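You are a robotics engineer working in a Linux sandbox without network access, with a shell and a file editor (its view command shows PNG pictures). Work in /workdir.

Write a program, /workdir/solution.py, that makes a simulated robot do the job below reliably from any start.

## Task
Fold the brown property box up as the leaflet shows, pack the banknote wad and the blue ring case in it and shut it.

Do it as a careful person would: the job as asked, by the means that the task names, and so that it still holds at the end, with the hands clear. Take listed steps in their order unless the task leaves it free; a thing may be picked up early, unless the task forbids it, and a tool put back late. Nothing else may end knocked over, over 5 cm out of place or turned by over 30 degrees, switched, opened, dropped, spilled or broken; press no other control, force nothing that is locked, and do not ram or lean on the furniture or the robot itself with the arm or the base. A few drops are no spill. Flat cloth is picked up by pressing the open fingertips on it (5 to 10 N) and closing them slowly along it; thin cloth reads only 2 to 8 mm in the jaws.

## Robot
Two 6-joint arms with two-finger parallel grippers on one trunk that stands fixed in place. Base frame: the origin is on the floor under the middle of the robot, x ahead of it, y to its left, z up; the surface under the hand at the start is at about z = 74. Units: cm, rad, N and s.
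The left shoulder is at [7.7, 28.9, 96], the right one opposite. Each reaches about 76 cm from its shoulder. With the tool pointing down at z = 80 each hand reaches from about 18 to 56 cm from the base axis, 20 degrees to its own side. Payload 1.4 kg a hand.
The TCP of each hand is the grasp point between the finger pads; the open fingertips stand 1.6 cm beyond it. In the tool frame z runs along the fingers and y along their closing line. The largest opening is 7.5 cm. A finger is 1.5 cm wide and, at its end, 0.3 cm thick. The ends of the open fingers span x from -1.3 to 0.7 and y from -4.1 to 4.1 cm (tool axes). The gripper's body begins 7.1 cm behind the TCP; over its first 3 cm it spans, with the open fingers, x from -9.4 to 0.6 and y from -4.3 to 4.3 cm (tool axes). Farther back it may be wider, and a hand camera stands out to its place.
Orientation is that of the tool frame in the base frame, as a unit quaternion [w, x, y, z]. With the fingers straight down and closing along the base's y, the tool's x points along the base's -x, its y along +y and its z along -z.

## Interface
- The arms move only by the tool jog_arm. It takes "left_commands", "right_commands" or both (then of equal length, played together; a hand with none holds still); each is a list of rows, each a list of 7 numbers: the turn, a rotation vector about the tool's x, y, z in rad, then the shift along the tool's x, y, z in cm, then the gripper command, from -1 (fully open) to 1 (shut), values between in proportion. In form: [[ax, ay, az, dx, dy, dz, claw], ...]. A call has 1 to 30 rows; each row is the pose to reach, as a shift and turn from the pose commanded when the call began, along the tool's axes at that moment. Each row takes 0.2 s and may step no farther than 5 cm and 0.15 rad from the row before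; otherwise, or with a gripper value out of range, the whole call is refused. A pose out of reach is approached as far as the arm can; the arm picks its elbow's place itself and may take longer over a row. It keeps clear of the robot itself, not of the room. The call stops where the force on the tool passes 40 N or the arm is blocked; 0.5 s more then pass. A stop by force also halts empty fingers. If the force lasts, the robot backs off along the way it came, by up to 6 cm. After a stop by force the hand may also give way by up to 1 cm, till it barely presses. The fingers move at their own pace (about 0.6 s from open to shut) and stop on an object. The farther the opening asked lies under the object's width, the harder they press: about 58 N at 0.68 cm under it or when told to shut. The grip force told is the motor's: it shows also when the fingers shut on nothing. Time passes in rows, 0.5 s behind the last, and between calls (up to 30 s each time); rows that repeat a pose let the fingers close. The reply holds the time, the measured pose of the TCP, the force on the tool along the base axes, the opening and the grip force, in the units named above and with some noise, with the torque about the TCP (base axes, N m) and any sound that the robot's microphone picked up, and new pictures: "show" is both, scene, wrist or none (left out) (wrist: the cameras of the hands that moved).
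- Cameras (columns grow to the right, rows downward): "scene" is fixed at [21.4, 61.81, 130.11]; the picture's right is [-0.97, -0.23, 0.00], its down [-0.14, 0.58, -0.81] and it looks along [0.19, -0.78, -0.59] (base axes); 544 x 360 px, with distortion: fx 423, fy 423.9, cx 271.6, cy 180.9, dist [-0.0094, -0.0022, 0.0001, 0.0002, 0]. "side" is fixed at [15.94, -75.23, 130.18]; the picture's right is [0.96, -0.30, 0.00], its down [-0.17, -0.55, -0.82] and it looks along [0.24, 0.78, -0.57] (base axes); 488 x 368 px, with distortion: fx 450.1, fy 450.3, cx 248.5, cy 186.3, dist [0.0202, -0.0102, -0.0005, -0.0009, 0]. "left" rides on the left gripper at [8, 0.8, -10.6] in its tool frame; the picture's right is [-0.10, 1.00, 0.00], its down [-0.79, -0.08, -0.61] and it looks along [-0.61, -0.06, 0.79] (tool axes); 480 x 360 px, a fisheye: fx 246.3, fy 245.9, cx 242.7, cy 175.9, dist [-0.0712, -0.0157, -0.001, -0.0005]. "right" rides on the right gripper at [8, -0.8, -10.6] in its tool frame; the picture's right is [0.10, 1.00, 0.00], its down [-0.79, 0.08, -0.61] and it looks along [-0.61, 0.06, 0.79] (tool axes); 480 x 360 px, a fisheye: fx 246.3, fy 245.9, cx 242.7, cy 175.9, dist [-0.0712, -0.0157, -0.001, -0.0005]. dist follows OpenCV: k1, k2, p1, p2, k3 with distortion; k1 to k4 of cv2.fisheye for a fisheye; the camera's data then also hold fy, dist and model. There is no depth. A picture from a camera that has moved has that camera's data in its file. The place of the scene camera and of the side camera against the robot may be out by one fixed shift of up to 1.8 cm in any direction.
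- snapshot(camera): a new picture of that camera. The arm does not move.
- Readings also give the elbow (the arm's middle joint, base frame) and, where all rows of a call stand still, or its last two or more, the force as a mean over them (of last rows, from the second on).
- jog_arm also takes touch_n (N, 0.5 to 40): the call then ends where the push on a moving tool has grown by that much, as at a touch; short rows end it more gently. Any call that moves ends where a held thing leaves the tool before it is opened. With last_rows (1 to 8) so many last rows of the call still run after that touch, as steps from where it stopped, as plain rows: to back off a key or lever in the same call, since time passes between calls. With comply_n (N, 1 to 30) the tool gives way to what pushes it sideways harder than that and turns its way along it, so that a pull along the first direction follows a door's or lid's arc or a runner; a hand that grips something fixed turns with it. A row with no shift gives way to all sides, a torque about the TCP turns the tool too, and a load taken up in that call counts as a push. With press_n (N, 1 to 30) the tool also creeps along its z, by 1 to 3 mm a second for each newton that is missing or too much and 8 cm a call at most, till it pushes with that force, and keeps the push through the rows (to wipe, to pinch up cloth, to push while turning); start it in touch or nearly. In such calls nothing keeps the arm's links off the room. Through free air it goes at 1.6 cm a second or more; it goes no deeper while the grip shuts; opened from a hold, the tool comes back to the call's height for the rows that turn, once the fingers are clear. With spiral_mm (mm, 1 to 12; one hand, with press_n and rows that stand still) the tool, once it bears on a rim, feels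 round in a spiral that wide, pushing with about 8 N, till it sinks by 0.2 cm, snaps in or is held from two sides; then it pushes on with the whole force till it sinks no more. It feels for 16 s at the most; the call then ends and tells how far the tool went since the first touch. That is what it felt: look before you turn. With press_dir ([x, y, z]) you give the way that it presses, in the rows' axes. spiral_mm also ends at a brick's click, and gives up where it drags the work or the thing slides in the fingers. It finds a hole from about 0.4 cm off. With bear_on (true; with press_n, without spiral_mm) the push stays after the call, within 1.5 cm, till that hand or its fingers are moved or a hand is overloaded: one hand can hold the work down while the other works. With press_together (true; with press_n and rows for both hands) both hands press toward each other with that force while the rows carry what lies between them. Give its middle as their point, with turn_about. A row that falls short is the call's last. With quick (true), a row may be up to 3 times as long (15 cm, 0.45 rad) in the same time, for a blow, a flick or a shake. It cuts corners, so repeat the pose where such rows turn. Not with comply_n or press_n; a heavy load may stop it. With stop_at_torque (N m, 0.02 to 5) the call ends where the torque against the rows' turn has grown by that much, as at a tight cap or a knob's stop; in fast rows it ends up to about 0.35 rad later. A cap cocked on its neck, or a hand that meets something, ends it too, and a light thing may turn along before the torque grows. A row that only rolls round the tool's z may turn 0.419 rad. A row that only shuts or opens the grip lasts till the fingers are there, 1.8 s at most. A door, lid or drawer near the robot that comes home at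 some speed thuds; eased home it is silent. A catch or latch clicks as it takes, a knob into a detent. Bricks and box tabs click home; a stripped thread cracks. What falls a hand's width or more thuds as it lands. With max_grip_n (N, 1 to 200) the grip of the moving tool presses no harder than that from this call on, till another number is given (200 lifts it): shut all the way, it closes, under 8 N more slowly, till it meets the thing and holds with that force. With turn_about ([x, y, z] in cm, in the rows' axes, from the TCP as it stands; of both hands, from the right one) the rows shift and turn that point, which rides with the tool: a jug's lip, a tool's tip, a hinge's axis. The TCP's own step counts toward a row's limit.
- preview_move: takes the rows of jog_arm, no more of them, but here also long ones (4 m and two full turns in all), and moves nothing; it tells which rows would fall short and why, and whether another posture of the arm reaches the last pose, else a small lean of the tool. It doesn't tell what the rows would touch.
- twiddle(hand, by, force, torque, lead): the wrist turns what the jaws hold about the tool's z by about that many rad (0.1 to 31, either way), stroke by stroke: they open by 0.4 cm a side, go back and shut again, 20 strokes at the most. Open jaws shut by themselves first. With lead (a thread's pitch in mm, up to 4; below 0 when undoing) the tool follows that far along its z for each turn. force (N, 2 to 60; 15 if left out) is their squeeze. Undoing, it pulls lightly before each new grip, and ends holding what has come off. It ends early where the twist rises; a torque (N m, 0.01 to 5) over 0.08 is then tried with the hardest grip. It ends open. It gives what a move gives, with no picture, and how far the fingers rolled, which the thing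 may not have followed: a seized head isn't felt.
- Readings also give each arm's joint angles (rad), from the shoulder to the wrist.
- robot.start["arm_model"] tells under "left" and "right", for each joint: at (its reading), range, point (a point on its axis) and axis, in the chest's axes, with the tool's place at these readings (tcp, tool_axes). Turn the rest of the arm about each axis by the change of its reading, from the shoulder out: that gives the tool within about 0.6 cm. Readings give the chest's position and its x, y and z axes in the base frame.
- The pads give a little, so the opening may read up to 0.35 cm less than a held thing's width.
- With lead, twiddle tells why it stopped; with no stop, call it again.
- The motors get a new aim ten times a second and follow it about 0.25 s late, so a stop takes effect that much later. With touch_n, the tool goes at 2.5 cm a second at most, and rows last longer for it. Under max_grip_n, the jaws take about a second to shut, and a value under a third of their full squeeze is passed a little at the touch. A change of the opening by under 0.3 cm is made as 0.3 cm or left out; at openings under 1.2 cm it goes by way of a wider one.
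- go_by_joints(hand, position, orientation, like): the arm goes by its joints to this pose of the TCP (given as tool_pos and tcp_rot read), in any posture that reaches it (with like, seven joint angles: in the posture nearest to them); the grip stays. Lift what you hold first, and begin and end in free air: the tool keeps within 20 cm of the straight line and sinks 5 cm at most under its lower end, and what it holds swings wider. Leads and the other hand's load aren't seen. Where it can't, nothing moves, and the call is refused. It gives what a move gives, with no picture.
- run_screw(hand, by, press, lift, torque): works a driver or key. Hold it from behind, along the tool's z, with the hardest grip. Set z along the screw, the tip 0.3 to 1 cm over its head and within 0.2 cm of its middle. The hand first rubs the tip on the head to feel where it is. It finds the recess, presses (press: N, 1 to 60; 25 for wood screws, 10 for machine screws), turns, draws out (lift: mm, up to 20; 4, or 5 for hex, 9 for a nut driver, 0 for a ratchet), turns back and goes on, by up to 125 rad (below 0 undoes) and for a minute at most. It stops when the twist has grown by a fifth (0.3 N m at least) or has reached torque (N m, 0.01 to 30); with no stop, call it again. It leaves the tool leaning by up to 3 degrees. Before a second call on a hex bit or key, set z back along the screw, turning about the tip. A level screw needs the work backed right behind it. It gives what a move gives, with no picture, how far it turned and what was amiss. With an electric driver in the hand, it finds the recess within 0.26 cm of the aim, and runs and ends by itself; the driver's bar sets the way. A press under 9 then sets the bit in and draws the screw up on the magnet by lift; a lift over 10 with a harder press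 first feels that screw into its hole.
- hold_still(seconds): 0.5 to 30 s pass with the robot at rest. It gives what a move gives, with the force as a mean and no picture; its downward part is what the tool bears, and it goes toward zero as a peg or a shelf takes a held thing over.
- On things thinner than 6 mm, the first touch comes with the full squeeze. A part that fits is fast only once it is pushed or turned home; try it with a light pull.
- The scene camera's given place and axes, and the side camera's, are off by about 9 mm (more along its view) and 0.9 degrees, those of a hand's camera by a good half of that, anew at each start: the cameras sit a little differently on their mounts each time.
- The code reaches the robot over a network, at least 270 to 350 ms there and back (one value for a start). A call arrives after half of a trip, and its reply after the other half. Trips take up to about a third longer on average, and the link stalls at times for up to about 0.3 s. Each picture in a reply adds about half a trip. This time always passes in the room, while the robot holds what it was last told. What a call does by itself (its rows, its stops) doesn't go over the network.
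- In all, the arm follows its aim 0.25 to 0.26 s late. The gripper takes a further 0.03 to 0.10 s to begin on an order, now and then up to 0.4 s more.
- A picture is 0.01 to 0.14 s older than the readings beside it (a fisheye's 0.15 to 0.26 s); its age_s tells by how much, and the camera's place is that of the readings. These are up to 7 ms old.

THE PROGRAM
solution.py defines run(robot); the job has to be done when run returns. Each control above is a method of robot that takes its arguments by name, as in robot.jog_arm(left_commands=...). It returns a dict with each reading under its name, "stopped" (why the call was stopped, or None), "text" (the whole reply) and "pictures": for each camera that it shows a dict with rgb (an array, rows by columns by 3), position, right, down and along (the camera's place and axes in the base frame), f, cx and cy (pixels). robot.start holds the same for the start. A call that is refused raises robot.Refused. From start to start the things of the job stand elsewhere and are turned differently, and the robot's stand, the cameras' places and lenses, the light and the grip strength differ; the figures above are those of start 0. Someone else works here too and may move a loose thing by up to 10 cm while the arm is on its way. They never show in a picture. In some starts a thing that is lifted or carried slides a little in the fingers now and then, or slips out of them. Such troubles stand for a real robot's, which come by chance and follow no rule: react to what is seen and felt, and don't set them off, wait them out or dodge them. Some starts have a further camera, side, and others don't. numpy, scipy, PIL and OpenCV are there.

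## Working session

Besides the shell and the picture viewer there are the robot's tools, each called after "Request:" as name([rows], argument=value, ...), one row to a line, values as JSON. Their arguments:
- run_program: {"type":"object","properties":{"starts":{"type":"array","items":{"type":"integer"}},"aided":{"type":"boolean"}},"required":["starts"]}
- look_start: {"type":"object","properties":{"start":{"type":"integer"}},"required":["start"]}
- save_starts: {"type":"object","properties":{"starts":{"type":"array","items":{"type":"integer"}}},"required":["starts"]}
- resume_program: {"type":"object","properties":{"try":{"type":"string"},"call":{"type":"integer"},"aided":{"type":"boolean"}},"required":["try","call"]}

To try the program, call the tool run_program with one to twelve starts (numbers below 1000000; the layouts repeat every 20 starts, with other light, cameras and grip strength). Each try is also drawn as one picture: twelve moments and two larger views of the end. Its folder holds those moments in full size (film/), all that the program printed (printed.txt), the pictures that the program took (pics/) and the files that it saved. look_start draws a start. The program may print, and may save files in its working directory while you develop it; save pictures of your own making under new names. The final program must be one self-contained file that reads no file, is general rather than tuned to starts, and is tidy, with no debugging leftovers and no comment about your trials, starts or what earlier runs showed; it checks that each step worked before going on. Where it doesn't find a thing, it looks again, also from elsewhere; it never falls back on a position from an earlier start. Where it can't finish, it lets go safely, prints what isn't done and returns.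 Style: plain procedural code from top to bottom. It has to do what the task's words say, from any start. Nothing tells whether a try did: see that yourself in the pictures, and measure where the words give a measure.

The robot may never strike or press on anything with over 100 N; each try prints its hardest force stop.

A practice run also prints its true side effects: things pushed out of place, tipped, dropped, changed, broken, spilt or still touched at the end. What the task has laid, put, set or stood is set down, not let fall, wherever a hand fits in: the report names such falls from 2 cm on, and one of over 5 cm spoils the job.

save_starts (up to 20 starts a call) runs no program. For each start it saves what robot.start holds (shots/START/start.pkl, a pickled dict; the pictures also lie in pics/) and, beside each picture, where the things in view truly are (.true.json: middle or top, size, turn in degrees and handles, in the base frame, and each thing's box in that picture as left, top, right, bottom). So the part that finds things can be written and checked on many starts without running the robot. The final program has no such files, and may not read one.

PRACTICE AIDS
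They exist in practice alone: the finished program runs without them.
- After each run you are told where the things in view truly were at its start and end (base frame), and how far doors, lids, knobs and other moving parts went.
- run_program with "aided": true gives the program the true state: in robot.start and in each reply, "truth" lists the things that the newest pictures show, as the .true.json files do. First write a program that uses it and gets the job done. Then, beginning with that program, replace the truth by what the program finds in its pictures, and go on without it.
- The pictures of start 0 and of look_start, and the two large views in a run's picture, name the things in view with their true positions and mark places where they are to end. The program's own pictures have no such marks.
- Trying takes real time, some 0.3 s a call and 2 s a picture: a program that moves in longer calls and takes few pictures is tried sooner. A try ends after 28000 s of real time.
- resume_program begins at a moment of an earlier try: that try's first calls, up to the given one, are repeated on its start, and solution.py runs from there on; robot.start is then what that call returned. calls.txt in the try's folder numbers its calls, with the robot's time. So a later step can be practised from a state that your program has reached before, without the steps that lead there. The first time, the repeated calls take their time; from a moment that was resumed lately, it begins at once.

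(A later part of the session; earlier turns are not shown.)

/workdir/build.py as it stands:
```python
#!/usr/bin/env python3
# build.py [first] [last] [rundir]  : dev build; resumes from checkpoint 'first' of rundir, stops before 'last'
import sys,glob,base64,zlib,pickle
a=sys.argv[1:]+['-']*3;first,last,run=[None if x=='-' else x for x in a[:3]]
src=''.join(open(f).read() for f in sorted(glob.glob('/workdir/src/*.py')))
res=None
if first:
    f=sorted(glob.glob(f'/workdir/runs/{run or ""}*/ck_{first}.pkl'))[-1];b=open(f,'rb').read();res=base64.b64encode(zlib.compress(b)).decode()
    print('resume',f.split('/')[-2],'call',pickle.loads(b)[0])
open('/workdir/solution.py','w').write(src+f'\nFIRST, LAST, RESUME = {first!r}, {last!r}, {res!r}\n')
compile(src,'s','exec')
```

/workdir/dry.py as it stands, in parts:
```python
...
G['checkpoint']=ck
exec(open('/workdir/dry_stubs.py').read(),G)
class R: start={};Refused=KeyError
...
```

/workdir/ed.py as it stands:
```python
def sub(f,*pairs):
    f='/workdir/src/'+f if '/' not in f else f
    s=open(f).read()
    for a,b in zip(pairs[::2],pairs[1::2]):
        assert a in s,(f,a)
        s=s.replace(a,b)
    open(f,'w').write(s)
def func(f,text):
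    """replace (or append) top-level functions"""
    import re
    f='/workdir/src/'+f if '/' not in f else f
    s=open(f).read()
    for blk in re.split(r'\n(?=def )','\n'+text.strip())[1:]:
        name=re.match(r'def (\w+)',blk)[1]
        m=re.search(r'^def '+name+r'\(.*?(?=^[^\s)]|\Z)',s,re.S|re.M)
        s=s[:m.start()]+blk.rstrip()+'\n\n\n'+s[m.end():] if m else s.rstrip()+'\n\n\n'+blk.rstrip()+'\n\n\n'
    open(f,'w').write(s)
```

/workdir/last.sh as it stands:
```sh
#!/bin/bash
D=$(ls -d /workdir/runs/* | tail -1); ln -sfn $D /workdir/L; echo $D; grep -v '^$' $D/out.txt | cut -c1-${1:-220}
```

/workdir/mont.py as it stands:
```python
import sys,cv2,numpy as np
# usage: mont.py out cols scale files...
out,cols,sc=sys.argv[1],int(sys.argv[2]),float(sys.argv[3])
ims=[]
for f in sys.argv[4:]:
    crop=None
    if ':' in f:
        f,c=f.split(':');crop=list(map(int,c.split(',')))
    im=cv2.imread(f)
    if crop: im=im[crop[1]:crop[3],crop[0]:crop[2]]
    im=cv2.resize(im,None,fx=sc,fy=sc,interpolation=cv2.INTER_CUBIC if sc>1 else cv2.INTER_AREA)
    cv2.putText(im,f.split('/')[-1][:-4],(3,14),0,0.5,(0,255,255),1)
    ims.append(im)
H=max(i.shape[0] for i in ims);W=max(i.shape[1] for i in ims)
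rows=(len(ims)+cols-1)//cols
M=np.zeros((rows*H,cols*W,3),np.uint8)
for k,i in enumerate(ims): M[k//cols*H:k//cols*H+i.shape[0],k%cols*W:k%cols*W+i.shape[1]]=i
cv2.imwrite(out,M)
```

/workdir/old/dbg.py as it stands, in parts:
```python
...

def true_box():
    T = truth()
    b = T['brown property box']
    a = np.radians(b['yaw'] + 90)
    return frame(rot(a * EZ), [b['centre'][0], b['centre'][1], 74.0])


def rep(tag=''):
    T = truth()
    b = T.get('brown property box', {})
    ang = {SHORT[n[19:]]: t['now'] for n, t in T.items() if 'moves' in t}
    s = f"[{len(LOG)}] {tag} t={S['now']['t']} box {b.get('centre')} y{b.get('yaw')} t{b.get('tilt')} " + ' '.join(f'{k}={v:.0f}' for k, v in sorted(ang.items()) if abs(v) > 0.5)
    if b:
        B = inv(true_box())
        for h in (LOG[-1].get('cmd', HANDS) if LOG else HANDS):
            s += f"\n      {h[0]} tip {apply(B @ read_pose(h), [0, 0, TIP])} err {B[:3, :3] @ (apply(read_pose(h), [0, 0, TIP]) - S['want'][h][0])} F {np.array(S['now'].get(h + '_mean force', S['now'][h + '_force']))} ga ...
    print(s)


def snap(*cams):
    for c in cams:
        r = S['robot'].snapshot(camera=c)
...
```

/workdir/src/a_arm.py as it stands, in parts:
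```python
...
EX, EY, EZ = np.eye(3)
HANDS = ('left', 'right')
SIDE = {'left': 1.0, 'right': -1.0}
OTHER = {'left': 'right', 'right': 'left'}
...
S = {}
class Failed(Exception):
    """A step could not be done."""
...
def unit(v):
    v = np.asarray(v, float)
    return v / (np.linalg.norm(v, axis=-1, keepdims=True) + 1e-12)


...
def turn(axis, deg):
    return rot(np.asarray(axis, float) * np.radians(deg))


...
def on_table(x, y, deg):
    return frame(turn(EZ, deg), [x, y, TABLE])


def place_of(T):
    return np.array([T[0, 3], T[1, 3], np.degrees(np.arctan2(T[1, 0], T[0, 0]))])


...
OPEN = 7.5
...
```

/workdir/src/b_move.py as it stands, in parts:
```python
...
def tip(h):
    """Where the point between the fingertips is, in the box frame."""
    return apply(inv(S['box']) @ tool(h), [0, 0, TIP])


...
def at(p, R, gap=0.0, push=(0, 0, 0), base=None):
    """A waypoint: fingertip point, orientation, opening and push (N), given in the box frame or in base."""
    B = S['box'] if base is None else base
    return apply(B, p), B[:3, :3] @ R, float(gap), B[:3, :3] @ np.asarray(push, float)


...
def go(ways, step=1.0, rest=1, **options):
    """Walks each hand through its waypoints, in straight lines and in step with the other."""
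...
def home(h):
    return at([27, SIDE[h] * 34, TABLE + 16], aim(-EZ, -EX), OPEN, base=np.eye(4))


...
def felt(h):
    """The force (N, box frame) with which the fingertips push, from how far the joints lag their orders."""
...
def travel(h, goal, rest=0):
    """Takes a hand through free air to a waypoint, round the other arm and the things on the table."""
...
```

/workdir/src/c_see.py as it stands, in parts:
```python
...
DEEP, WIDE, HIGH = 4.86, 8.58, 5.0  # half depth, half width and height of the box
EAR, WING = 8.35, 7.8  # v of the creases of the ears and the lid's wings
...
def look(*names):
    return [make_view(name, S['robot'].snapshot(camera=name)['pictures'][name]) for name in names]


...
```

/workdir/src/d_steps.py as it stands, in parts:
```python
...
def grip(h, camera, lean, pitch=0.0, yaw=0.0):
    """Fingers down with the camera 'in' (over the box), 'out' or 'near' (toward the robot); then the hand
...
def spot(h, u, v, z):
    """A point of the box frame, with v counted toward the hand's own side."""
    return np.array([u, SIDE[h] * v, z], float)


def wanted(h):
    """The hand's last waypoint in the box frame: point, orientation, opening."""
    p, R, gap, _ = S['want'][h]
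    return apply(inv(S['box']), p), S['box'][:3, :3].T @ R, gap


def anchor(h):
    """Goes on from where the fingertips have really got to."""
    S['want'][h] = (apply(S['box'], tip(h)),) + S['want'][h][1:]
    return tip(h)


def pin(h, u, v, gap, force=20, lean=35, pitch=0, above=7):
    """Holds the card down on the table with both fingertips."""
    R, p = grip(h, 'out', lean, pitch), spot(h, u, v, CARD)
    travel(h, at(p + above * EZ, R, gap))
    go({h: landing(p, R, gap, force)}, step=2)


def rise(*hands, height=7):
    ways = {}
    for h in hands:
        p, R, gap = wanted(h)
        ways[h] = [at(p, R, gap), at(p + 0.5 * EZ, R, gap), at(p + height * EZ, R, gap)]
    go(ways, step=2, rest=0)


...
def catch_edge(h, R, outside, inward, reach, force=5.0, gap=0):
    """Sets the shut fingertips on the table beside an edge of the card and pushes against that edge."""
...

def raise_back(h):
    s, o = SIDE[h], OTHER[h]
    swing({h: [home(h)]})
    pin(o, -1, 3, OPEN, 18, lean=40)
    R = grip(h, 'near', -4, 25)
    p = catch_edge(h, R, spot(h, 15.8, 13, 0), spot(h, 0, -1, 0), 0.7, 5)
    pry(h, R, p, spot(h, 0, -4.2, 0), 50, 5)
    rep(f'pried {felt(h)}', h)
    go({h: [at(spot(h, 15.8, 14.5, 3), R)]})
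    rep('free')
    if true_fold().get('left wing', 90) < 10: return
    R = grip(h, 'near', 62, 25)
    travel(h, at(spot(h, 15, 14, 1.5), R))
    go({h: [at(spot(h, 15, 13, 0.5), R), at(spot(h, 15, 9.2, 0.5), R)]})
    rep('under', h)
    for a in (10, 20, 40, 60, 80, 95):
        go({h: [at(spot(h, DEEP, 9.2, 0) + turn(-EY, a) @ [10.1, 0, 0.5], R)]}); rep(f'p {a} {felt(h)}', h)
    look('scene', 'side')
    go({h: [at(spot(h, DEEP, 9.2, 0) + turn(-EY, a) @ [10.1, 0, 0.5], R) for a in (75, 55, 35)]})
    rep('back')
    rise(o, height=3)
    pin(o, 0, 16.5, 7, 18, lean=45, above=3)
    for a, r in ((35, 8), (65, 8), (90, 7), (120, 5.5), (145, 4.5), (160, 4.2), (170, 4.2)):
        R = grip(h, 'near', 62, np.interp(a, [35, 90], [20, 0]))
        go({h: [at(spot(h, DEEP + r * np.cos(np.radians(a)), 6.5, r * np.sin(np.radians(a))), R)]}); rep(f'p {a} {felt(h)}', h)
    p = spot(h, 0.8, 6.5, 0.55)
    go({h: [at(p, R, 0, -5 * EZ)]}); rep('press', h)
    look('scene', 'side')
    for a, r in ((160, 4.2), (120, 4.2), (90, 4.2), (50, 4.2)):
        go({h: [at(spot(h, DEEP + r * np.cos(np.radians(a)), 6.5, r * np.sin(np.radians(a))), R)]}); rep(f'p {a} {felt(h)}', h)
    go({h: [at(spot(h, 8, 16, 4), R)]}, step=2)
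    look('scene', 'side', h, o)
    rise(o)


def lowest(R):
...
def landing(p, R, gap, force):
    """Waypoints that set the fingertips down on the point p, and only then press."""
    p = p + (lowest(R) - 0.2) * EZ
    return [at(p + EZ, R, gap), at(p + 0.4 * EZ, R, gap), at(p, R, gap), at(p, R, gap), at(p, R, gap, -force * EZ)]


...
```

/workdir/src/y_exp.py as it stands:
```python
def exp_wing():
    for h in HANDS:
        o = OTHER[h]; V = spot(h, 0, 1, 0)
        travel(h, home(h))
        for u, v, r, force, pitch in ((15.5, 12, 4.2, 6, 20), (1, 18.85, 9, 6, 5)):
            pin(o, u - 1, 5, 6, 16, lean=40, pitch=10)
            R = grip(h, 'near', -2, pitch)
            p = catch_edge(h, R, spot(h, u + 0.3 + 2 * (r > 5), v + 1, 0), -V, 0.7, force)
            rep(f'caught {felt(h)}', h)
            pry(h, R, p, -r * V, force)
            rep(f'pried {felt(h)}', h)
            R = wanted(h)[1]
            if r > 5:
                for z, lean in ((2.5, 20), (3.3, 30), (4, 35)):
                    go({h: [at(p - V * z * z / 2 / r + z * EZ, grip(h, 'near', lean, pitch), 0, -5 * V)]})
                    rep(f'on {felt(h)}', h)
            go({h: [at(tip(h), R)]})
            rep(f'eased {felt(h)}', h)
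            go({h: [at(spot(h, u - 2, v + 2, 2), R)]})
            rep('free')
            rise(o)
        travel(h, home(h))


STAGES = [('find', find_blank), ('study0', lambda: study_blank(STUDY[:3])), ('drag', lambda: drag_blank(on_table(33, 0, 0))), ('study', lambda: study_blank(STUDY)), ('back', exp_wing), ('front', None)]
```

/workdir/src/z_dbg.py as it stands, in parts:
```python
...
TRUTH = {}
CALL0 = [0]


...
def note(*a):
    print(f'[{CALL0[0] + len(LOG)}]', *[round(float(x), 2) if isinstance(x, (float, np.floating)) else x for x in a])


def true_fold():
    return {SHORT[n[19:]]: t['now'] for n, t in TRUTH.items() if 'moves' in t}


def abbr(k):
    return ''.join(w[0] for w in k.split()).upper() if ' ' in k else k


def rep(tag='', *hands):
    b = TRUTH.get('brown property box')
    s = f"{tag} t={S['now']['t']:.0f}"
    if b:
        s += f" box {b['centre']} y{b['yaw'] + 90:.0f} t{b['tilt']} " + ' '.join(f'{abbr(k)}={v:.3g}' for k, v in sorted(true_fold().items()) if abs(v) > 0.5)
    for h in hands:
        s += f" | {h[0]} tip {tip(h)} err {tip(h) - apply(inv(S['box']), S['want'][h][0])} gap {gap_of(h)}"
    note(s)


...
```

```bash
cd /workdir && python3 - <<'E'
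from ed import *
func('d_steps.py','''
def pry(h, R, p, crease, force, angle):
    """Lifts the edge that the fingertips at p have caught, pushing toward its crease (given from p) all the while."""
    inward, radius = unit(crease), np.linalg.norm(crease)
    axis = np.cross(EZ, inward)
    reached, effort = 0.0, 1.0
    for _ in range(14):
        Q = turn(axis, reached + 7)
        go({h: [at(p + crease - Q @ crease, turn(axis, -min(12, reached + 7)) @ R, 0, Q @ (force * inward + effort * EZ))]}, step=0.5)
        arm = p + crease - tip(h)
        if np.hypot(arm @ inward, arm[2]) < radius - 0.8:
            rep('slipped', h)
            break
        before, reached = reached, np.degrees(np.arctan2(-arm[2], arm @ inward))
        Q = turn(axis, reached); rep(f'{reached:.0f} e{effort:.1f} r{np.hypot(arm @ inward, arm[2]):.2f} N{felt(h) @ Q @ inward:.1f} f{felt(h) @ Q @ EZ:.1f}')
        if reached > angle:
            break
        effort += np.clip(0.12 * (7 - reached + before), -0.8, 0.8)
''')
func('y_exp.py','''
def exp_wing():
    for h in HANDS:
        o = OTHER[h]; V = spot(h, 0, 1, 0)
        travel(h, home(h))
        for u, v, r, force, pitch, angle in ((15.5, 12, 4.2, 6, 20, 30), (1, 18.85, 5, 6, 5, 50)):
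            pin(o, u - 1, 5, 6, 16, lean=40, pitch=10)
            R = grip(h, 'near', -2, pitch)
            p = catch_edge(h, R, spot(h, u + 0.3 + 2 * (r > 4.5), v + 1.1, 0), -V, 0.8, force)
            pry(h, R, p, -r * V, force, angle)
            R = wanted(h)[1]
            go({h: [at(tip(h), R), at(spot(h, u - 2, v + 2, 3), R)]})
            rep('free')
            rise(o)
        travel(h, home(h))
''')
sub('z_dbg.py','''s += f" box {b['centre']} y{b['yaw'] + 90:.0f} t{b['tilt']} " + ' '.join(f'{abbr(k)}={v:.3g}' for k, v in sorted(true_fold().items()) if abs(v) > 0.5)''',
'''where = f" box {b['centre']} y{b['yaw'] + 90:.0f} t{b['tilt']} "
        s += (where if where != SHOWN.get('box') else ' ') + ' '.join(f'{abbr(k)}={v:.3g}' for k, v in sorted(true_fold().items()) if abs(v - SHOWN.get(k, 0)) > 0.8)
        SHOWN.update({k: v for k, v in true_fold().items() if abs(v - SHOWN.get(k, 0)) > 0.8}, box=where)''','CALL0 = [0]','CALL0 = [0]\nSHOWN = {}',
'''s = f"{tag} t={S['now']['t']:.0f}"''','s = tag')
E
./build.py back front 017; ./dry.py
```

```text
resume 017_start13 call 60
 dry done
```

Request:
resume_program(try="017_start13", call=60, aided=true)

```text
start 13: the program ran to its end; ended at 274 s after 73 calls; force stops 0; side effects: none; picture: runs/028_start13/film.png
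truly, at the start (base frame, cm): brown property box middle [31.1, -2.1, 74.1], turned -105.0 degrees; banknote wad middle [44.8, 27.8, 74.9], turned 92.0 degrees; brown property box inside top [31.5, -2.2, 74.2], turned -105.0 degrees; blue ring case middle [43.9, -28.7, 75.2], turned 85.0 degrees; brown property box right back ear middle [35.4, -14.0, 74.1], turned to 0.0 degrees (shut 90.0, open 0.0); brown property box right lid wing middle [42.9, -15.1, 74.1], turned to 0.0 degrees (shut 90.0, open 0.0); brown property box right inner wall middle [26.9, -18.0, 74.1], turned to -0.0 degrees (shut 90.0, open 0.0); brown property box right wall top middle [27.6, -15.5, 74.1], turned to -0.0 degrees (shut 90.0, open 0.0); brown property box right outer wall middle [28.3, -12.8, 74.1], turned to -0.0 degrees (shut 90.0, open 0.0); brown property box left front ear middle [26.8, 9.8, 74.1], turned to -0.0 degrees (shut 90.0, open 0.0); brown property box left outer wall middle [33.9, 8.7, 74.1], turned to -0.0 degrees (shut 90.0, open 0.0); brown property box left wall top middle [34.6, 11.3, 74.1], turned to -0.0 degrees (shut 90.0, open 0.0); brown property box back wall middle [38.2, -3.9, 74.1], turned to -0.0 degrees (shut 90.0, open 0.0); brown property box lid middle [45.2, -5.8, 74.1], turned to -0.0 degrees (shut 90.0, open 0.0); brown property box front wall middle [24.0, -0.2, 74.1], turned to 0.0 degrees (shut 90.0, open 0.0); brown property box left inner wall middle [35.3, 13.9, 74.1], turned to -0.0 degrees (shut 90.0, open 0.0)
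truly, at the end (base frame, cm): brown property box middle [33.5, 1.0, 74.1], turned -92.0 degrees; banknote wad middle [44.8, 27.8, 74.9], turned 92.0 degrees; brown property box inside top [33.9, 1.0, 74.2], turned -92.0 degrees; blue ring case middle [43.9, -28.7, 75.2], turned 85.0 degrees; brown property box left outer wall middle [33.9, 12.1, 74.1], turned to 0.2 degrees (shut 90.0, open 0.0); brown property box left wall top middle [34.0, 14.8, 74.1], turned to -0.1 degrees (shut 90.0, open 0.0); brown property box left front ear middle [26.7, 11.7, 74.1], turned to 0.0 degrees (shut 90.0, open 0.0); brown property box left back ear middle [41.1, 11.1, 74.1], turned to 0.1 degrees (shut 90.0, open 0.0); brown property box front wall middle [26.2, 1.3, 74.1], turned to 0.0 degrees (shut 90.0, open 0.0); brown property box back wall middle [40.8, 0.7, 74.1], turned to 0.0 degrees (shut 90.0, open 0.0); brown property box left inner wall middle [34.1, 17.4, 74.8], turned to 15.6 degrees (shut 90.0, open 0.0); brown property box left lid wing middle [48.6, 10.0, 74.2], turned to 2.8 degrees (shut 90.0, open 0.0); brown property box lid middle [48.1, 0.4, 74.1], turned to -0.0 degrees (shut 90.0, open 0.0); brown property box right outer wall middle [33.1, -10.1, 74.1], turned to 0.0 degrees (shut 90.0, open 0.0); brown property box right front ear middle [25.9, -9.2, 74.1], turned to 0.0 degrees (shut 90.0, open 0.0); brown property box right back ear middle [40.3, -9.7, 74.1], turned to 0.1 degrees (shut 90.0, open 0.0)
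truly, parts that move: brown property box right back ear turns from 90 (shut) to 0 (open) degrees: 0 at the start, 0 to 0.1 on the way, 0.1 at the end; brown property box right lid wing turns from 90 (shut) to 0 (open) degrees: 0 at the start, 0 to 34.3 on the way, 13.4 at the end; brown property box right inner wall turns from 90 (shut) to 0 (open) degrees: -0 at the start, -0 to 46.4 on the way, 20.3 at the end; brown property box right wall top turns from 90 (shut) to 0 (open) degrees: -0 at the start, -0 to 14.9 on the way, 0.2 at the end; brown property box right outer wall turns from 90 (shut) to 0 (open) degrees: -0 at the start, -0 to -0 on the way, 0 at the end; brown property box left front ear turns from 90 (shut) to 0 (open) degrees: -0 at the start, -0 to -0 on the way, 0 at the end; brown property box left outer wall turns from 90 (shut) to 0 (open) degrees: -0 at the start, -0 to 0.2 on the way, 0.2 at the end; brown property box left wall top turns from 90 (shut) to 0 (open) degrees: -0 at the start, -0.1 to 14.5 on the way, -0.1 at the end
```

```bash
cd /workdir && ./last.sh 200
```

```text
/workdir/runs/028_start13
[60] == before back
[70] 6 e1.0 r3.96 N5.9 f1.3 box [33.2, 0.9, 74.1] y-2 t0 LW=2.8
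[71] 10 e1.1 r3.99 N5.6 f1.7 LW=8.6
[72] 15 e1.4 r4.08 N5.6 f2.0 LW=13
[73] 17 e1.7 r4.15 N5.6 f2.3 LW=14.9
[74] slipped LW=2.8 | l tip [15.52  8.42  2.27] err [-0.32 -3.42  0.48] gap 0.0
[75] free 
[85] 8 e1.0 r4.85 N5.7 f1.4 box [33.4, 1.2, 74.1] y-3 t0 LI=3.4 LT=3.4
[86] 14 e0.9 r4.81 N4.9 f2.9 LI=7 LT=6.8
[87] 20 e1.0 r4.92 N5.6 f1.6 LI=9.8 LT=9.7
[88] 25 e1.1 r4.91 N5.5 f1.6 LI=12.4 LT=12.3
[89] 31 e1.4 r4.94 N5.6 f1.9 LI=16 LT=14.5
[90] 38 e1.4 r4.96 N5.5 f1.9 LI=23.1
[91] 44 e1.5 r4.95 N5.7 f1.8 LI=29.8
[92] 51 e1.6 r4.94 N6.4 f1.6 LI=38.5 LT=13
[93] free LI=15.6 LT=-0.1
[105] 5 e1.0 r4.05 N5.7 f1.5 RW=5.6
[106] 9 e1.2 r3.98 N5.7 f1.6 RW=9.2
[107] 10 e1.6 r4.09 N5.6 f2.2 box [33.4, 1.1, 74.1] y-3 t0 RW=10.6
[108] 16 e2.3 r4.08 N6.0 f2.0 box [33.5, 1.1, 74.1] y-3 t0 RW=17.2
[109] 21 e2.4 r4.13 N5.8 f2.5 RW=20.6
[110] 28 e2.7 r4.11 N5.8 f2.8 RW=28.3
[111] 33 e2.7 r4.15 N5.9 f2.6 RW=34.3
[112] free RW=13.4
[122] 8 e1.0 r4.90 N5.9 f0.6 box [33.5, 1.0, 74.1] y-2 t0 RI=4.1 RT=4
[123] 17 e0.9 r4.81 N5.6 f1.2 RI=8.4 RT=8.3
[124] 22 e0.6 r4.95 N5.7 f0.7 RI=11.4 RT=11.1
[125] 28 e0.9 r4.95 N6.6 f0.1 RI=13.9 RT=13.7
[126] 34 e1.0 r4.93 N6.0 f0.9 RI=18.6 RT=14.9
[127] 39 e1.1 r4.98 N5.9 f1.2 RI=23.9
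[128] 44 e1.4 r4.98 N5.6 f1.6 RI=28.6
[129] 49 e1.6 r4.96 N5.3 f2.1 RI=36.7 RT=13
[130] 56 e1.8 r4.96 N5.2 f2.1 RI=46.4 RT=11.2
[131] free RI=20.3 RT=0.2
[133] after back 
[133] == before front
[133] cpu 2.24
```

```bash
cd /workdir
python3 - <<'E'
from ed import *
func('z_dbg.py','''
def true_box():
    b = TRUTH['brown property box']
    a = b['yaw'] + 90
    A, B = [np.zeros(2)], [b['centre'][:2]]
    for n, p in (('left outer wall', (0, WIDE)), ('right outer wall', (0, -WIDE)), ('front wall', (-DEEP, 0)), ('back wall', (DEEP, 0))):
        if 'brown property box ' + n in TRUTH:
            A.append(p); B.append(TRUTH['brown property box ' + n]['pivot'][:2])
    A, B = np.array(A) @ [1, 1j], np.array(B) @ [1, 1j]
    if len(A) > 2: a = np.clip(np.degrees(np.angle(np.vdot(A - A.mean(), B - B.mean()))), a - .5, a + .5)
    c = B.mean() - np.exp(1j * np.radians(a)) * A.mean()
    return np.array([c.real, c.imag, a])


def see_box(*cameras):
    look(*[c for c in cameras if c in S['slip']])
    S.setdefault('gauge', place_of(S['box']) - true_box())
    S['box'] = on_table(*(true_box() + S['gauge']))
    S['fold'].update(true_fold())
    rep('see')
''')
open('dry_stubs.py','w').write('''
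def see_box(*a,**k): pass
''')
sub('d_steps.py','''        Q = turn(axis, reached); rep(f'{reached:.0f} e{effort:.1f} r{np.hypot(arm @ inward, arm[2]):.2f} N{felt(h) @ Q @ inward:.1f} f{felt(h) @ Q @ EZ:.1f}')
''','''        Q = turn(axis, reached); trace.append(f'{reached:.0f}:{felt(h) @ Q @ EZ:.1f}/{felt(h) @ Q @ inward:.1f}')
''','''    reached, effort = 0.0, 1.0
''','''    reached, effort = 0.0, 1.0
    trace = []
''','''        effort += np.clip(0.12 * (7 - reached + before), -0.8, 0.8)
''','''        effort += np.clip(0.025 * force * (7 - reached + before), -0.8, 1.2)
    note('pry', *trace)
''')
func('d_steps.py','''
def raise_back(h):
    s, o = SIDE[h], OTHER[h]
    see_box()
    travel(h, home(h))
    pin(o, -1, 3, OPEN, 20, lean=40)
    see_box()
    R = grip(h, 'near', -2, 20)
    p = catch_edge(h, R, spot(h, 15.3, 13.1, 0), spot(h, 0, -1, 0), 0.8, 7)
    pry(h, R, p, spot(h, 0, -4.2, 0), 7, 35)
    go({h: [at(tip(h), wanted(h)[1]), at(spot(h, 15, 14.5, 2.5), R)]})
    see_box('scene', 'side', h, o)
    R = grip(h, 'near', 65, 22)
    travel(h, at(spot(h, 16, 14, 1.5), R))
    go({h: [at(spot(h, 16, 13, 0.4), R), at(spot(h, 16, 9.2, 0.4), R)]})
    rep('under', h)
    for a in (10, 20, 40, 60, 80, 90):
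        go({h: [at(spot(h, DEEP, 9.2, 0) + turn(-EY, a) @ [11.1, 0, 0.5], R)]}); rep(f'p {a} {felt(h)}')
    see_box('scene', 'side')
    go({h: [at(spot(h, DEEP, 9.2, 0) + turn(-EY, a) @ [11.1, 0, 0.5], R) for a in (75, 55, 30)]})
    see_box('scene', 'side', h, o)
    rise(o, height=3)
    pin(o, 0, 16.5, 7, 18, lean=45, above=3)
    for a, r in ((30, 8), (65, 8), (90, 7), (120, 5.5), (145, 4.5), (160, 4.2), (170, 4.2)):
        R = grip(h, 'near', 62, np.interp(a, [35, 90], [20, 0]))
        go({h: [at(spot(h, DEEP + r * np.cos(np.radians(a)), 6.5, r * np.sin(np.radians(a))), R)]}); rep(f'p {a} {felt(h)}')
    p = spot(h, 0.8, 6.5, 0.55)
    go({h: [at(p, R, 0, -5 * EZ)]}); rep('press', h)
    look('scene', 'side')
    for a, r in ((160, 4.2), (120, 4.2), (90, 4.2), (50, 4.2)):
        go({h: [at(spot(h, DEEP + r * np.cos(np.radians(a)), 6.5, r * np.sin(np.radians(a))), R)]}); rep(f'p {a} {felt(h)}')
    go({h: [at(spot(h, 8, 16, 4), R)]}, step=2)
    see_box('scene', 'side', h, o)
    rise(o)
''')
sub('y_exp.py',"('back', exp_wing)","('back', lambda: raise_back('left'))")
E
./build.py back front 017; ./dry.py
```

```text
resume 017_start13 call 60
 dry done
```

Request:
resume_program(try="017_start13", call=60, aided=true)

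```text
start 13: the program ran to its end; ended at 219 s after 53 calls; force stops 0; side effects: none; picture: runs/029_start13/film.png
truly, at the start (base frame, cm): brown property box middle [31.1, -2.1, 74.1], turned -105.0 degrees; banknote wad middle [44.8, 27.8, 74.9], turned 92.0 degrees; brown property box inside top [31.5, -2.2, 74.2], turned -105.0 degrees; blue ring case middle [43.9, -28.7, 75.2], turned 85.0 degrees; brown property box right back ear middle [35.4, -14.0, 74.1], turned to 0.0 degrees (shut 90.0, open 0.0); brown property box right lid wing middle [42.9, -15.1, 74.1], turned to 0.0 degrees (shut 90.0, open 0.0); brown property box right inner wall middle [26.9, -18.0, 74.1], turned to -0.0 degrees (shut 90.0, open 0.0); brown property box right wall top middle [27.6, -15.5, 74.1], turned to -0.0 degrees (shut 90.0, open 0.0); brown property box right outer wall middle [28.3, -12.8, 74.1], turned to -0.0 degrees (shut 90.0, open 0.0); brown property box left front ear middle [26.8, 9.8, 74.1], turned to -0.0 degrees (shut 90.0, open 0.0); brown property box left outer wall middle [33.9, 8.7, 74.1], turned to -0.0 degrees (shut 90.0, open 0.0); brown property box left wall top middle [34.6, 11.3, 74.1], turned to -0.0 degrees (shut 90.0, open 0.0); brown property box back wall middle [38.2, -3.9, 74.1], turned to -0.0 degrees (shut 90.0, open 0.0); brown property box lid middle [45.2, -5.8, 74.1], turned to -0.0 degrees (shut 90.0, open 0.0); brown property box front wall middle [24.0, -0.2, 74.1], turned to 0.0 degrees (shut 90.0, open 0.0); brown property box left inner wall middle [35.3, 13.9, 74.1], turned to -0.0 degrees (shut 90.0, open 0.0)
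truly, at the end (base frame, cm): brown property box middle [33.3, 0.7, 74.1], turned -94.0 degrees; banknote wad middle [44.8, 27.8, 74.9], turned 92.0 degrees; brown property box inside top [33.7, 0.7, 74.2], turned -94.0 degrees; blue ring case middle [43.9, -28.7, 75.2], turned 85.0 degrees; brown property box left back ear middle [41.1, 10.7, 74.1], turned to 0.0 degrees (shut 90.0, open 0.0); brown property box right inner wall middle [32.2, -15.7, 74.1], turned to 0.1 degrees (shut 90.0, open 0.0); brown property box right wall top middle [32.4, -13.1, 74.1], turned to -0.1 degrees (shut 90.0, open 0.0); brown property box left inner wall middle [34.3, 17.2, 74.1], turned to -0.0 degrees (shut 90.0, open 0.0); brown property box left wall top middle [34.1, 14.5, 74.1], turned to 0.1 degrees (shut 90.0, open 0.0); brown property box right outer wall middle [32.5, -10.4, 74.1], turned to 0.0 degrees (shut 90.0, open 0.0); brown property box left lid wing middle [48.6, 9.3, 74.1], turned to 1.0 degrees (shut 90.0, open 0.0); brown property box left outer wall middle [34.0, 11.8, 74.1], turned to 0.0 degrees (shut 90.0, open 0.0); brown property box right back ear middle [39.7, -10.1, 74.1], turned to 0.0 degrees (shut 90.0, open 0.0); brown property box right front ear middle [25.4, -9.2, 74.1], turned to 0.0 degrees (shut 90.0, open 0.0); brown property box left front ear middle [26.8, 11.6, 74.1], turned to 0.0 degrees (shut 90.0, open 0.0); brown property box back wall middle [40.6, 0.3, 74.1], turned to 0.0 degrees (shut 90.0, open 0.0)
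truly, parts that move: brown property box right back ear turns from 90 (shut) to 0 (open) degrees: 0 at the start, 0 to 0 on the way, 0 at the end; brown property box right lid wing turns from 90 (shut) to 0 (open) degrees: 0 at the start, 0 to 0 on the way, 0 at the end; brown property box right inner wall turns from 90 (shut) to 0 (open) degrees: -0 at the start, -0 to 0.1 on the way, 0.1 at the end; brown property box right wall top turns from 90 (shut) to 0 (open) degrees: -0 at the start, -0.1 to 0.1 on the way, -0.1 at the end; brown property box right outer wall turns from 90 (shut) to 0 (open) degrees: -0 at the start, -0 to -0 on the way, 0 at the end; brown property box left front ear turns from 90 (shut) to 0 (open) degrees: -0 at the start, -0 to -0 on the way, 0 at the end; brown property box left outer wall turns from 90 (shut) to 0 (open) degrees: -0 at the start, -0 to -0 on the way, 0 at the end; brown property box left wall top turns from 90 (shut) to 0 (open) degrees: -0 at the start, -0 to 0.1 on the way, 0.1 at the end
```

```bash
cd /workdir && ./last.sh 200
```

```text
/workdir/runs/029_start13
[60] == before back
[60] see box [33.1, 0.8, 74.1] y-3 t0 
[63] see 
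[70] slipped box [33.2, 0.7, 74.1] y-4 t0 LW=1 | l tip [15.82  7.87  1.21] err [ 0.21 -3.79  0.57] gap 0.0
[70] pry
[75] see 
[77] under box [33.3, 0.7, 74.1] y-4 t0  | l tip [16.14  9.3   0.61] err [0.14 0.1  0.21] gap 0.0
[78] p 10 [-0.31 -0.23 -0.23] 
[79] p 20 [-0.44  0.25  0.03] 
[80] p 40 [-0.39  0.15  0.06] 
[81] p 60 [ 0.22 -0.48 -0.07] 
[82] p 80 [-0.29  0.01  0.15] 
[83] p 90 [-0.08 -0.29  0.17] 
[85] see 
[90] see 
[94] p 30 [-0.33  0.02 -0.06] box [33.2, 0.7, 74.1] y-4 t0 
[95] p 65 [-0.05 -0.49 -0.16] 
[96] p 90 [ 0.05 -1.04 -0.32] 
[97] p 120 [-0.29 -0.25 -0.21] 
[98] p 145 [ 0.33 -0.63  0.08] 
[99] p 160 [ 0.29 -1.01 -0.13] 
[100] p 170 [ 0.55 -0.72  0.18] 
[101] press  | l tip [0.69 6.66 0.17] err [-0.11  0.16 -0.38] gap 0.0
[104] p 160 [ 0.39 -0.74  0.74] 
[105] p 120 [-0.01  0.75  1.21] 
[106] p 90 [-0.12  0.54  0.58] 
[107] p 50 [-0.21  0.05  0.37] 
[112] see 
[113] after back box [33.3, 0.7, 74.1] y-4 t0 
[113] == before front
[113] cpu 1.55
```

```bash
cd /workdir && python3 - <<'E'
from ed import *
func('d_steps.py','''
def catch_edge(h, R, edge, inward, force):
    """Sets the shut fingertips on the table beside an edge of the card and pushes against that edge."""
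    outside = edge - 1.1 * inward
    travel(h, at(outside + 2.5 * EZ, R))
    go({h: landing(outside, R, 0, 3)})
    p = anchor(h)
    go({h: [at(p, R, 0, -EZ), at(p + 0.8 * inward, R, 0, 2 * inward - EZ)]}, step=0.3)
    for push in (4, force):
        go({h: [at(anchor(h), R, 0, push * inward - 2 * EZ)]})
    return anchor(h)


def pry(h, R, edge, crease, force, angle):
    """Lifts an edge off the table by pushing it toward its crease while carrying it round that crease."""
    inward, radius = unit(crease - edge), np.linalg.norm(crease - edge)
    axis = np.cross(EZ, inward)
    for _ in range(7):
        p = catch_edge(h, R, edge, inward, force)
        trace = [p - edge]
        reached, effort = 0.0, 0.1 * force
        for _ in range(16):
            Q = turn(axis, reached + 7)
            go({h: [at(p + radius * (inward - Q @ inward), R, 0, Q @ (force * inward + effort * EZ))]}, step=0.25)
            out, up = radius - (tip(h) - p) @ inward, tip(h)[2] - p[2]
            before, reached = reached, np.degrees(np.arctan2(up, out))
            holding = np.hypot(out, up) > radius - 0.8 and felt(h) @ Q @ inward > force / 2
            Q = turn(axis, reached); trace.append(f'{reached:.0f}:{felt(h) @ Q @ EZ:.1f}/{felt(h) @ Q @ inward:.1f}')
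            if not holding or reached > angle:
                break
            effort += np.clip(0.025 * force * (7 - reached + before), -0.8, 1.2)
        note('pry', *trace)
        go({h: [at(tip(h), R), at(edge - 2 * inward + 2.5 * EZ, R)]})
        if holding and reached > angle:
            return
    raise Failed('a flap could not be lifted off the table')
''')
s=open('src/d_steps.py').read()
a=s.index("    pin(o, -1, 3, OPEN, 20, lean=40)"); b=s.index("    R = grip(h, 'near', 65, 22)")
s=s[:a]+'''    pin(o, 14.5, 5, 6, 16, lean=40, pitch=10)
    see_box()
    pry(h, grip(h, 'near', -3, 20), spot(h, 15.7, 12, 0), spot(h, 15.7, WING, 0), 8, 30)
    rise(o, height=3)
    see_box('scene', 'side', h, o)
    pin(o, -1, 3, OPEN, 16, lean=40, above=3)
'''+s[b:]
open('src/d_steps.py','w').write(s)
open('dry_stubs.py','a').write('''
def pry(h, R, edge, crease, force, angle):
    inward = unit(crease - edge); catch_edge(h, R, edge, inward, force); go({h: [at(edge + inward + 3.5 * EZ, R), at(edge - 2 * inward + 2.5 * EZ, R)]})
''')
E
./build.py back front 017; ./dry.py
```

```text
resume 017_start13 call 60
 dry done
```

Request:
resume_program(try="017_start13", call=60, aided=true)

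```text
start 13: the program ran to its end; ended at 231 s after 60 calls; force stops 0; side effects: none; picture: runs/030_start13/film.png
truly, at the start (base frame, cm): brown property box middle [31.1, -2.1, 74.1], turned -105.0 degrees; banknote wad middle [44.8, 27.8, 74.9], turned 92.0 degrees; brown property box inside top [31.5, -2.2, 74.2], turned -105.0 degrees; blue ring case middle [43.9, -28.7, 75.2], turned 85.0 degrees; brown property box right back ear middle [35.4, -14.0, 74.1], turned to 0.0 degrees (shut 90.0, open 0.0); brown property box right lid wing middle [42.9, -15.1, 74.1], turned to 0.0 degrees (shut 90.0, open 0.0); brown property box right inner wall middle [26.9, -18.0, 74.1], turned to -0.0 degrees (shut 90.0, open 0.0); brown property box right wall top middle [27.6, -15.5, 74.1], turned to -0.0 degrees (shut 90.0, open 0.0); brown property box right outer wall middle [28.3, -12.8, 74.1], turned to -0.0 degrees (shut 90.0, open 0.0); brown property box left front ear middle [26.8, 9.8, 74.1], turned to -0.0 degrees (shut 90.0, open 0.0); brown property box left outer wall middle [33.9, 8.7, 74.1], turned to -0.0 degrees (shut 90.0, open 0.0); brown property box left wall top middle [34.6, 11.3, 74.1], turned to -0.0 degrees (shut 90.0, open 0.0); brown property box back wall middle [38.2, -3.9, 74.1], turned to -0.0 degrees (shut 90.0, open 0.0); brown property box lid middle [45.2, -5.8, 74.1], turned to -0.0 degrees (shut 90.0, open 0.0); brown property box front wall middle [24.0, -0.2, 74.1], turned to 0.0 degrees (shut 90.0, open 0.0); brown property box left inner wall middle [35.3, 13.9, 74.1], turned to -0.0 degrees (shut 90.0, open 0.0)
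truly, at the end (base frame, cm): brown property box middle [33.3, 1.1, 74.1], turned -94.0 degrees; banknote wad middle [44.8, 27.8, 74.9], turned 92.0 degrees; brown property box inside top [33.7, 1.0, 74.2], turned -94.0 degrees; blue ring case middle [43.9, -28.7, 75.2], turned 85.0 degrees; brown property box left back ear middle [39.3, 11.1, 76.4], turned to -9.1 degrees (shut 90.0, open 0.0); brown property box right inner wall middle [32.2, -15.4, 74.1], turned to 0.3 degrees (shut 90.0, open 0.0); brown property box left inner wall middle [34.4, 17.5, 74.2], turned to -0.0 degrees (shut 90.0, open 0.0); brown property box right wall top middle [32.4, -12.7, 74.1], turned to -0.3 degrees (shut 90.0, open 0.0); brown property box right lid wing middle [37.9, -8.8, 84.0], turned to 0.2 degrees (shut 90.0, open 0.0); brown property box left lid wing middle [38.6, 10.2, 84.0], turned to 19.9 degrees (shut 90.0, open 0.0); brown property box left wall top middle [34.2, 14.9, 74.1], turned to 0.1 degrees (shut 90.0, open 0.0); brown property box right outer wall middle [32.6, -10.0, 74.1], turned to 0.0 degrees (shut 90.0, open 0.0); brown property box right back ear middle [37.9, -9.7, 76.4], turned to -9.1 degrees (shut 90.0, open 0.0); brown property box left outer wall middle [34.0, 12.1, 74.1], turned to 0.5 degrees (shut 90.0, open 0.0); brown property box right front ear middle [25.4, -8.8, 74.2], turned to 1.3 degrees (shut 90.0, open 0.0); brown property box left front ear middle [26.8, 11.9, 74.1], turned to 0.2 degrees (shut 90.0, open 0.0)
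truly, parts that move: brown property box right back ear turns from 90 (shut) to 0 (open) degrees: 0 at the start, -23.5 to 0.1 on the way, -9.1 at the end; brown property box right lid wing turns from 90 (shut) to 0 (open) degrees: 0 at the start, 0 to 0.2 on the way, 0.2 at the end; brown property box right inner wall turns from 90 (shut) to 0 (open) degrees: -0 at the start, -0 to 3.5 on the way, 0.3 at the end; brown property box right wall top turns from 90 (shut) to 0 (open) degrees: -0 at the start, -0.3 to 3.4 on the way, -0.3 at the end; brown property box right outer wall turns from 90 (shut) to 0 (open) degrees: -0 at the start, -0 to 3.3 on the way, 0 at the end; brown property box left front ear turns from 90 (shut) to 0 (open) degrees: -0 at the start, -0 to 0.2 on the way, 0.2 at the end; brown property box left outer wall turns from 90 (shut) to 0 (open) degrees: -0 at the start, -0 to 0.5 on the way, 0.5 at the end; brown property box left wall top turns from 90 (shut) to 0 (open) degrees: -0 at the start, -0 to 0.1 on the way, 0.1 at the end
```

```bash
cd /workdir && ./last.sh 200
```

```text
/workdir/runs/030_start13
[60] == before back
[60] see box [33.1, 0.8, 74.1] y-3 t0 
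[63] see box [33.2, 0.8, 74.1] y-3 t0 
[74] pry [-0.13  0.06  0.13] 3:0.7/8.3 12:1.4/8.2 15:1.6/7.9 19:2.5/7.9 24:2.6/8.2 34:2.6/8.6
[80] see box [33.3, 1.0, 74.1] y-4 t0 LW=12
[84] under LW=28.9 | l tip [16.22  9.61  0.28] err [ 0.22  0.41 -0.12] gap 0.0
[85] p 10 [ 0.57 -0.84  1.07] back=6.1 LW=34.5 lid=1.5
[86] p 20 [-0.07  0.    1.35] back=12.4 LW=39.9 lid=4.7
[87] p 40 [ 0.15 -0.44  1.94] back=32.1 LW=40.9 lid=6.8
[88] p 60 [-0.54 -0.66  1.6 ] back=52.9 LW=38.9
[89] p 80 [-0.96 -1.29  0.51] back=72.8 LW=37.2
[90] p 90 [-1.34 -1.14  0.14] back=82.8
[92] see 
[97] see back=40 LW=20.9 lid=1.1
[101] p 30 [-0.14 -0.63 -0.37] box [33.3, 1.0, 75.0] y-4 t5 back=41 LW=24.9 RFE=2.8 RO=3.3 RT=1.1
[102] p 65 [-0.95  0.35  0.45] box [33.3, 0.9, 76.1] y-4 t9 back=53.7 LW=20.7 lid=0.2 RFE=1.4 RI=3.5 RT=3.4
[103] p 90 [-2.23 -0.11 -0.31] box [33.3, 1.0, 75.5] y-4 t7 back=88.1 LW=19.9 RBE=-1.4 RI=2.2 RO=2.3 RT=2.4
[104] p 120 [-1.9  -0.27 -0.17] box [33.3, 1.0, 74.2] y-4 t1 back=121 RI=0.3 RO=0.7 RT=-0.3
[105] p 145 [-0.42 -1.49 -1.61] box [33.3, 1.0, 74.1] y-4 t0 back=140 LBE=-2.2 RBE=-2.7
[106] p 160 [ 0.31 -2.3  -3.99] back=144 LBE=-6.6 RBE=-6.6
[107] p 170 [ 0.28 -2.75 -5.38] back=146 LBE=-10.6 RBE=-10.6
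[108] press back=150 LBE=-18.3 RBE=-18.3 | l tip [1.18 6.15 2.41] err [ 0.38 -0.35  1.86] gap 0.0
[111] p 160 [ 0.35 -0.83 -3.93] back=149 LBE=-23.6 lid=1.3 RBE=-23.5
[112] p 120 [ 0.51 -0.01 -1.65] back=126 LBE=-9.1 RBE=-9.1
[113] p 90 [ 0.16  0.1  -1.79] back=98.7
[114] p 50 [-0.68  0.25 -1.77] back=86.8
[119] see 
[120] after back box [33.3, 1.1, 74.1] y-4 t0 
[120] == before front
[120] cpu 1.88
```

```bash
cd /workdir && ls L/pics/*.png | tail -16 | xargs -n1 basename | tr '\n' ' '; python3 mont.py v/a.png 3 1 $(ls L/pics/*.png | tail -6)
```

```text
101_scene.png 102_side.png 103_left.png 104_right.png 117_scene.png 118_side.png 120_scene.png 121_side.png 122_left.png 123_right.png 137_scene.png 138_side.png 144_scene.png 145_side.png 146_left.png 147_right.png 
```

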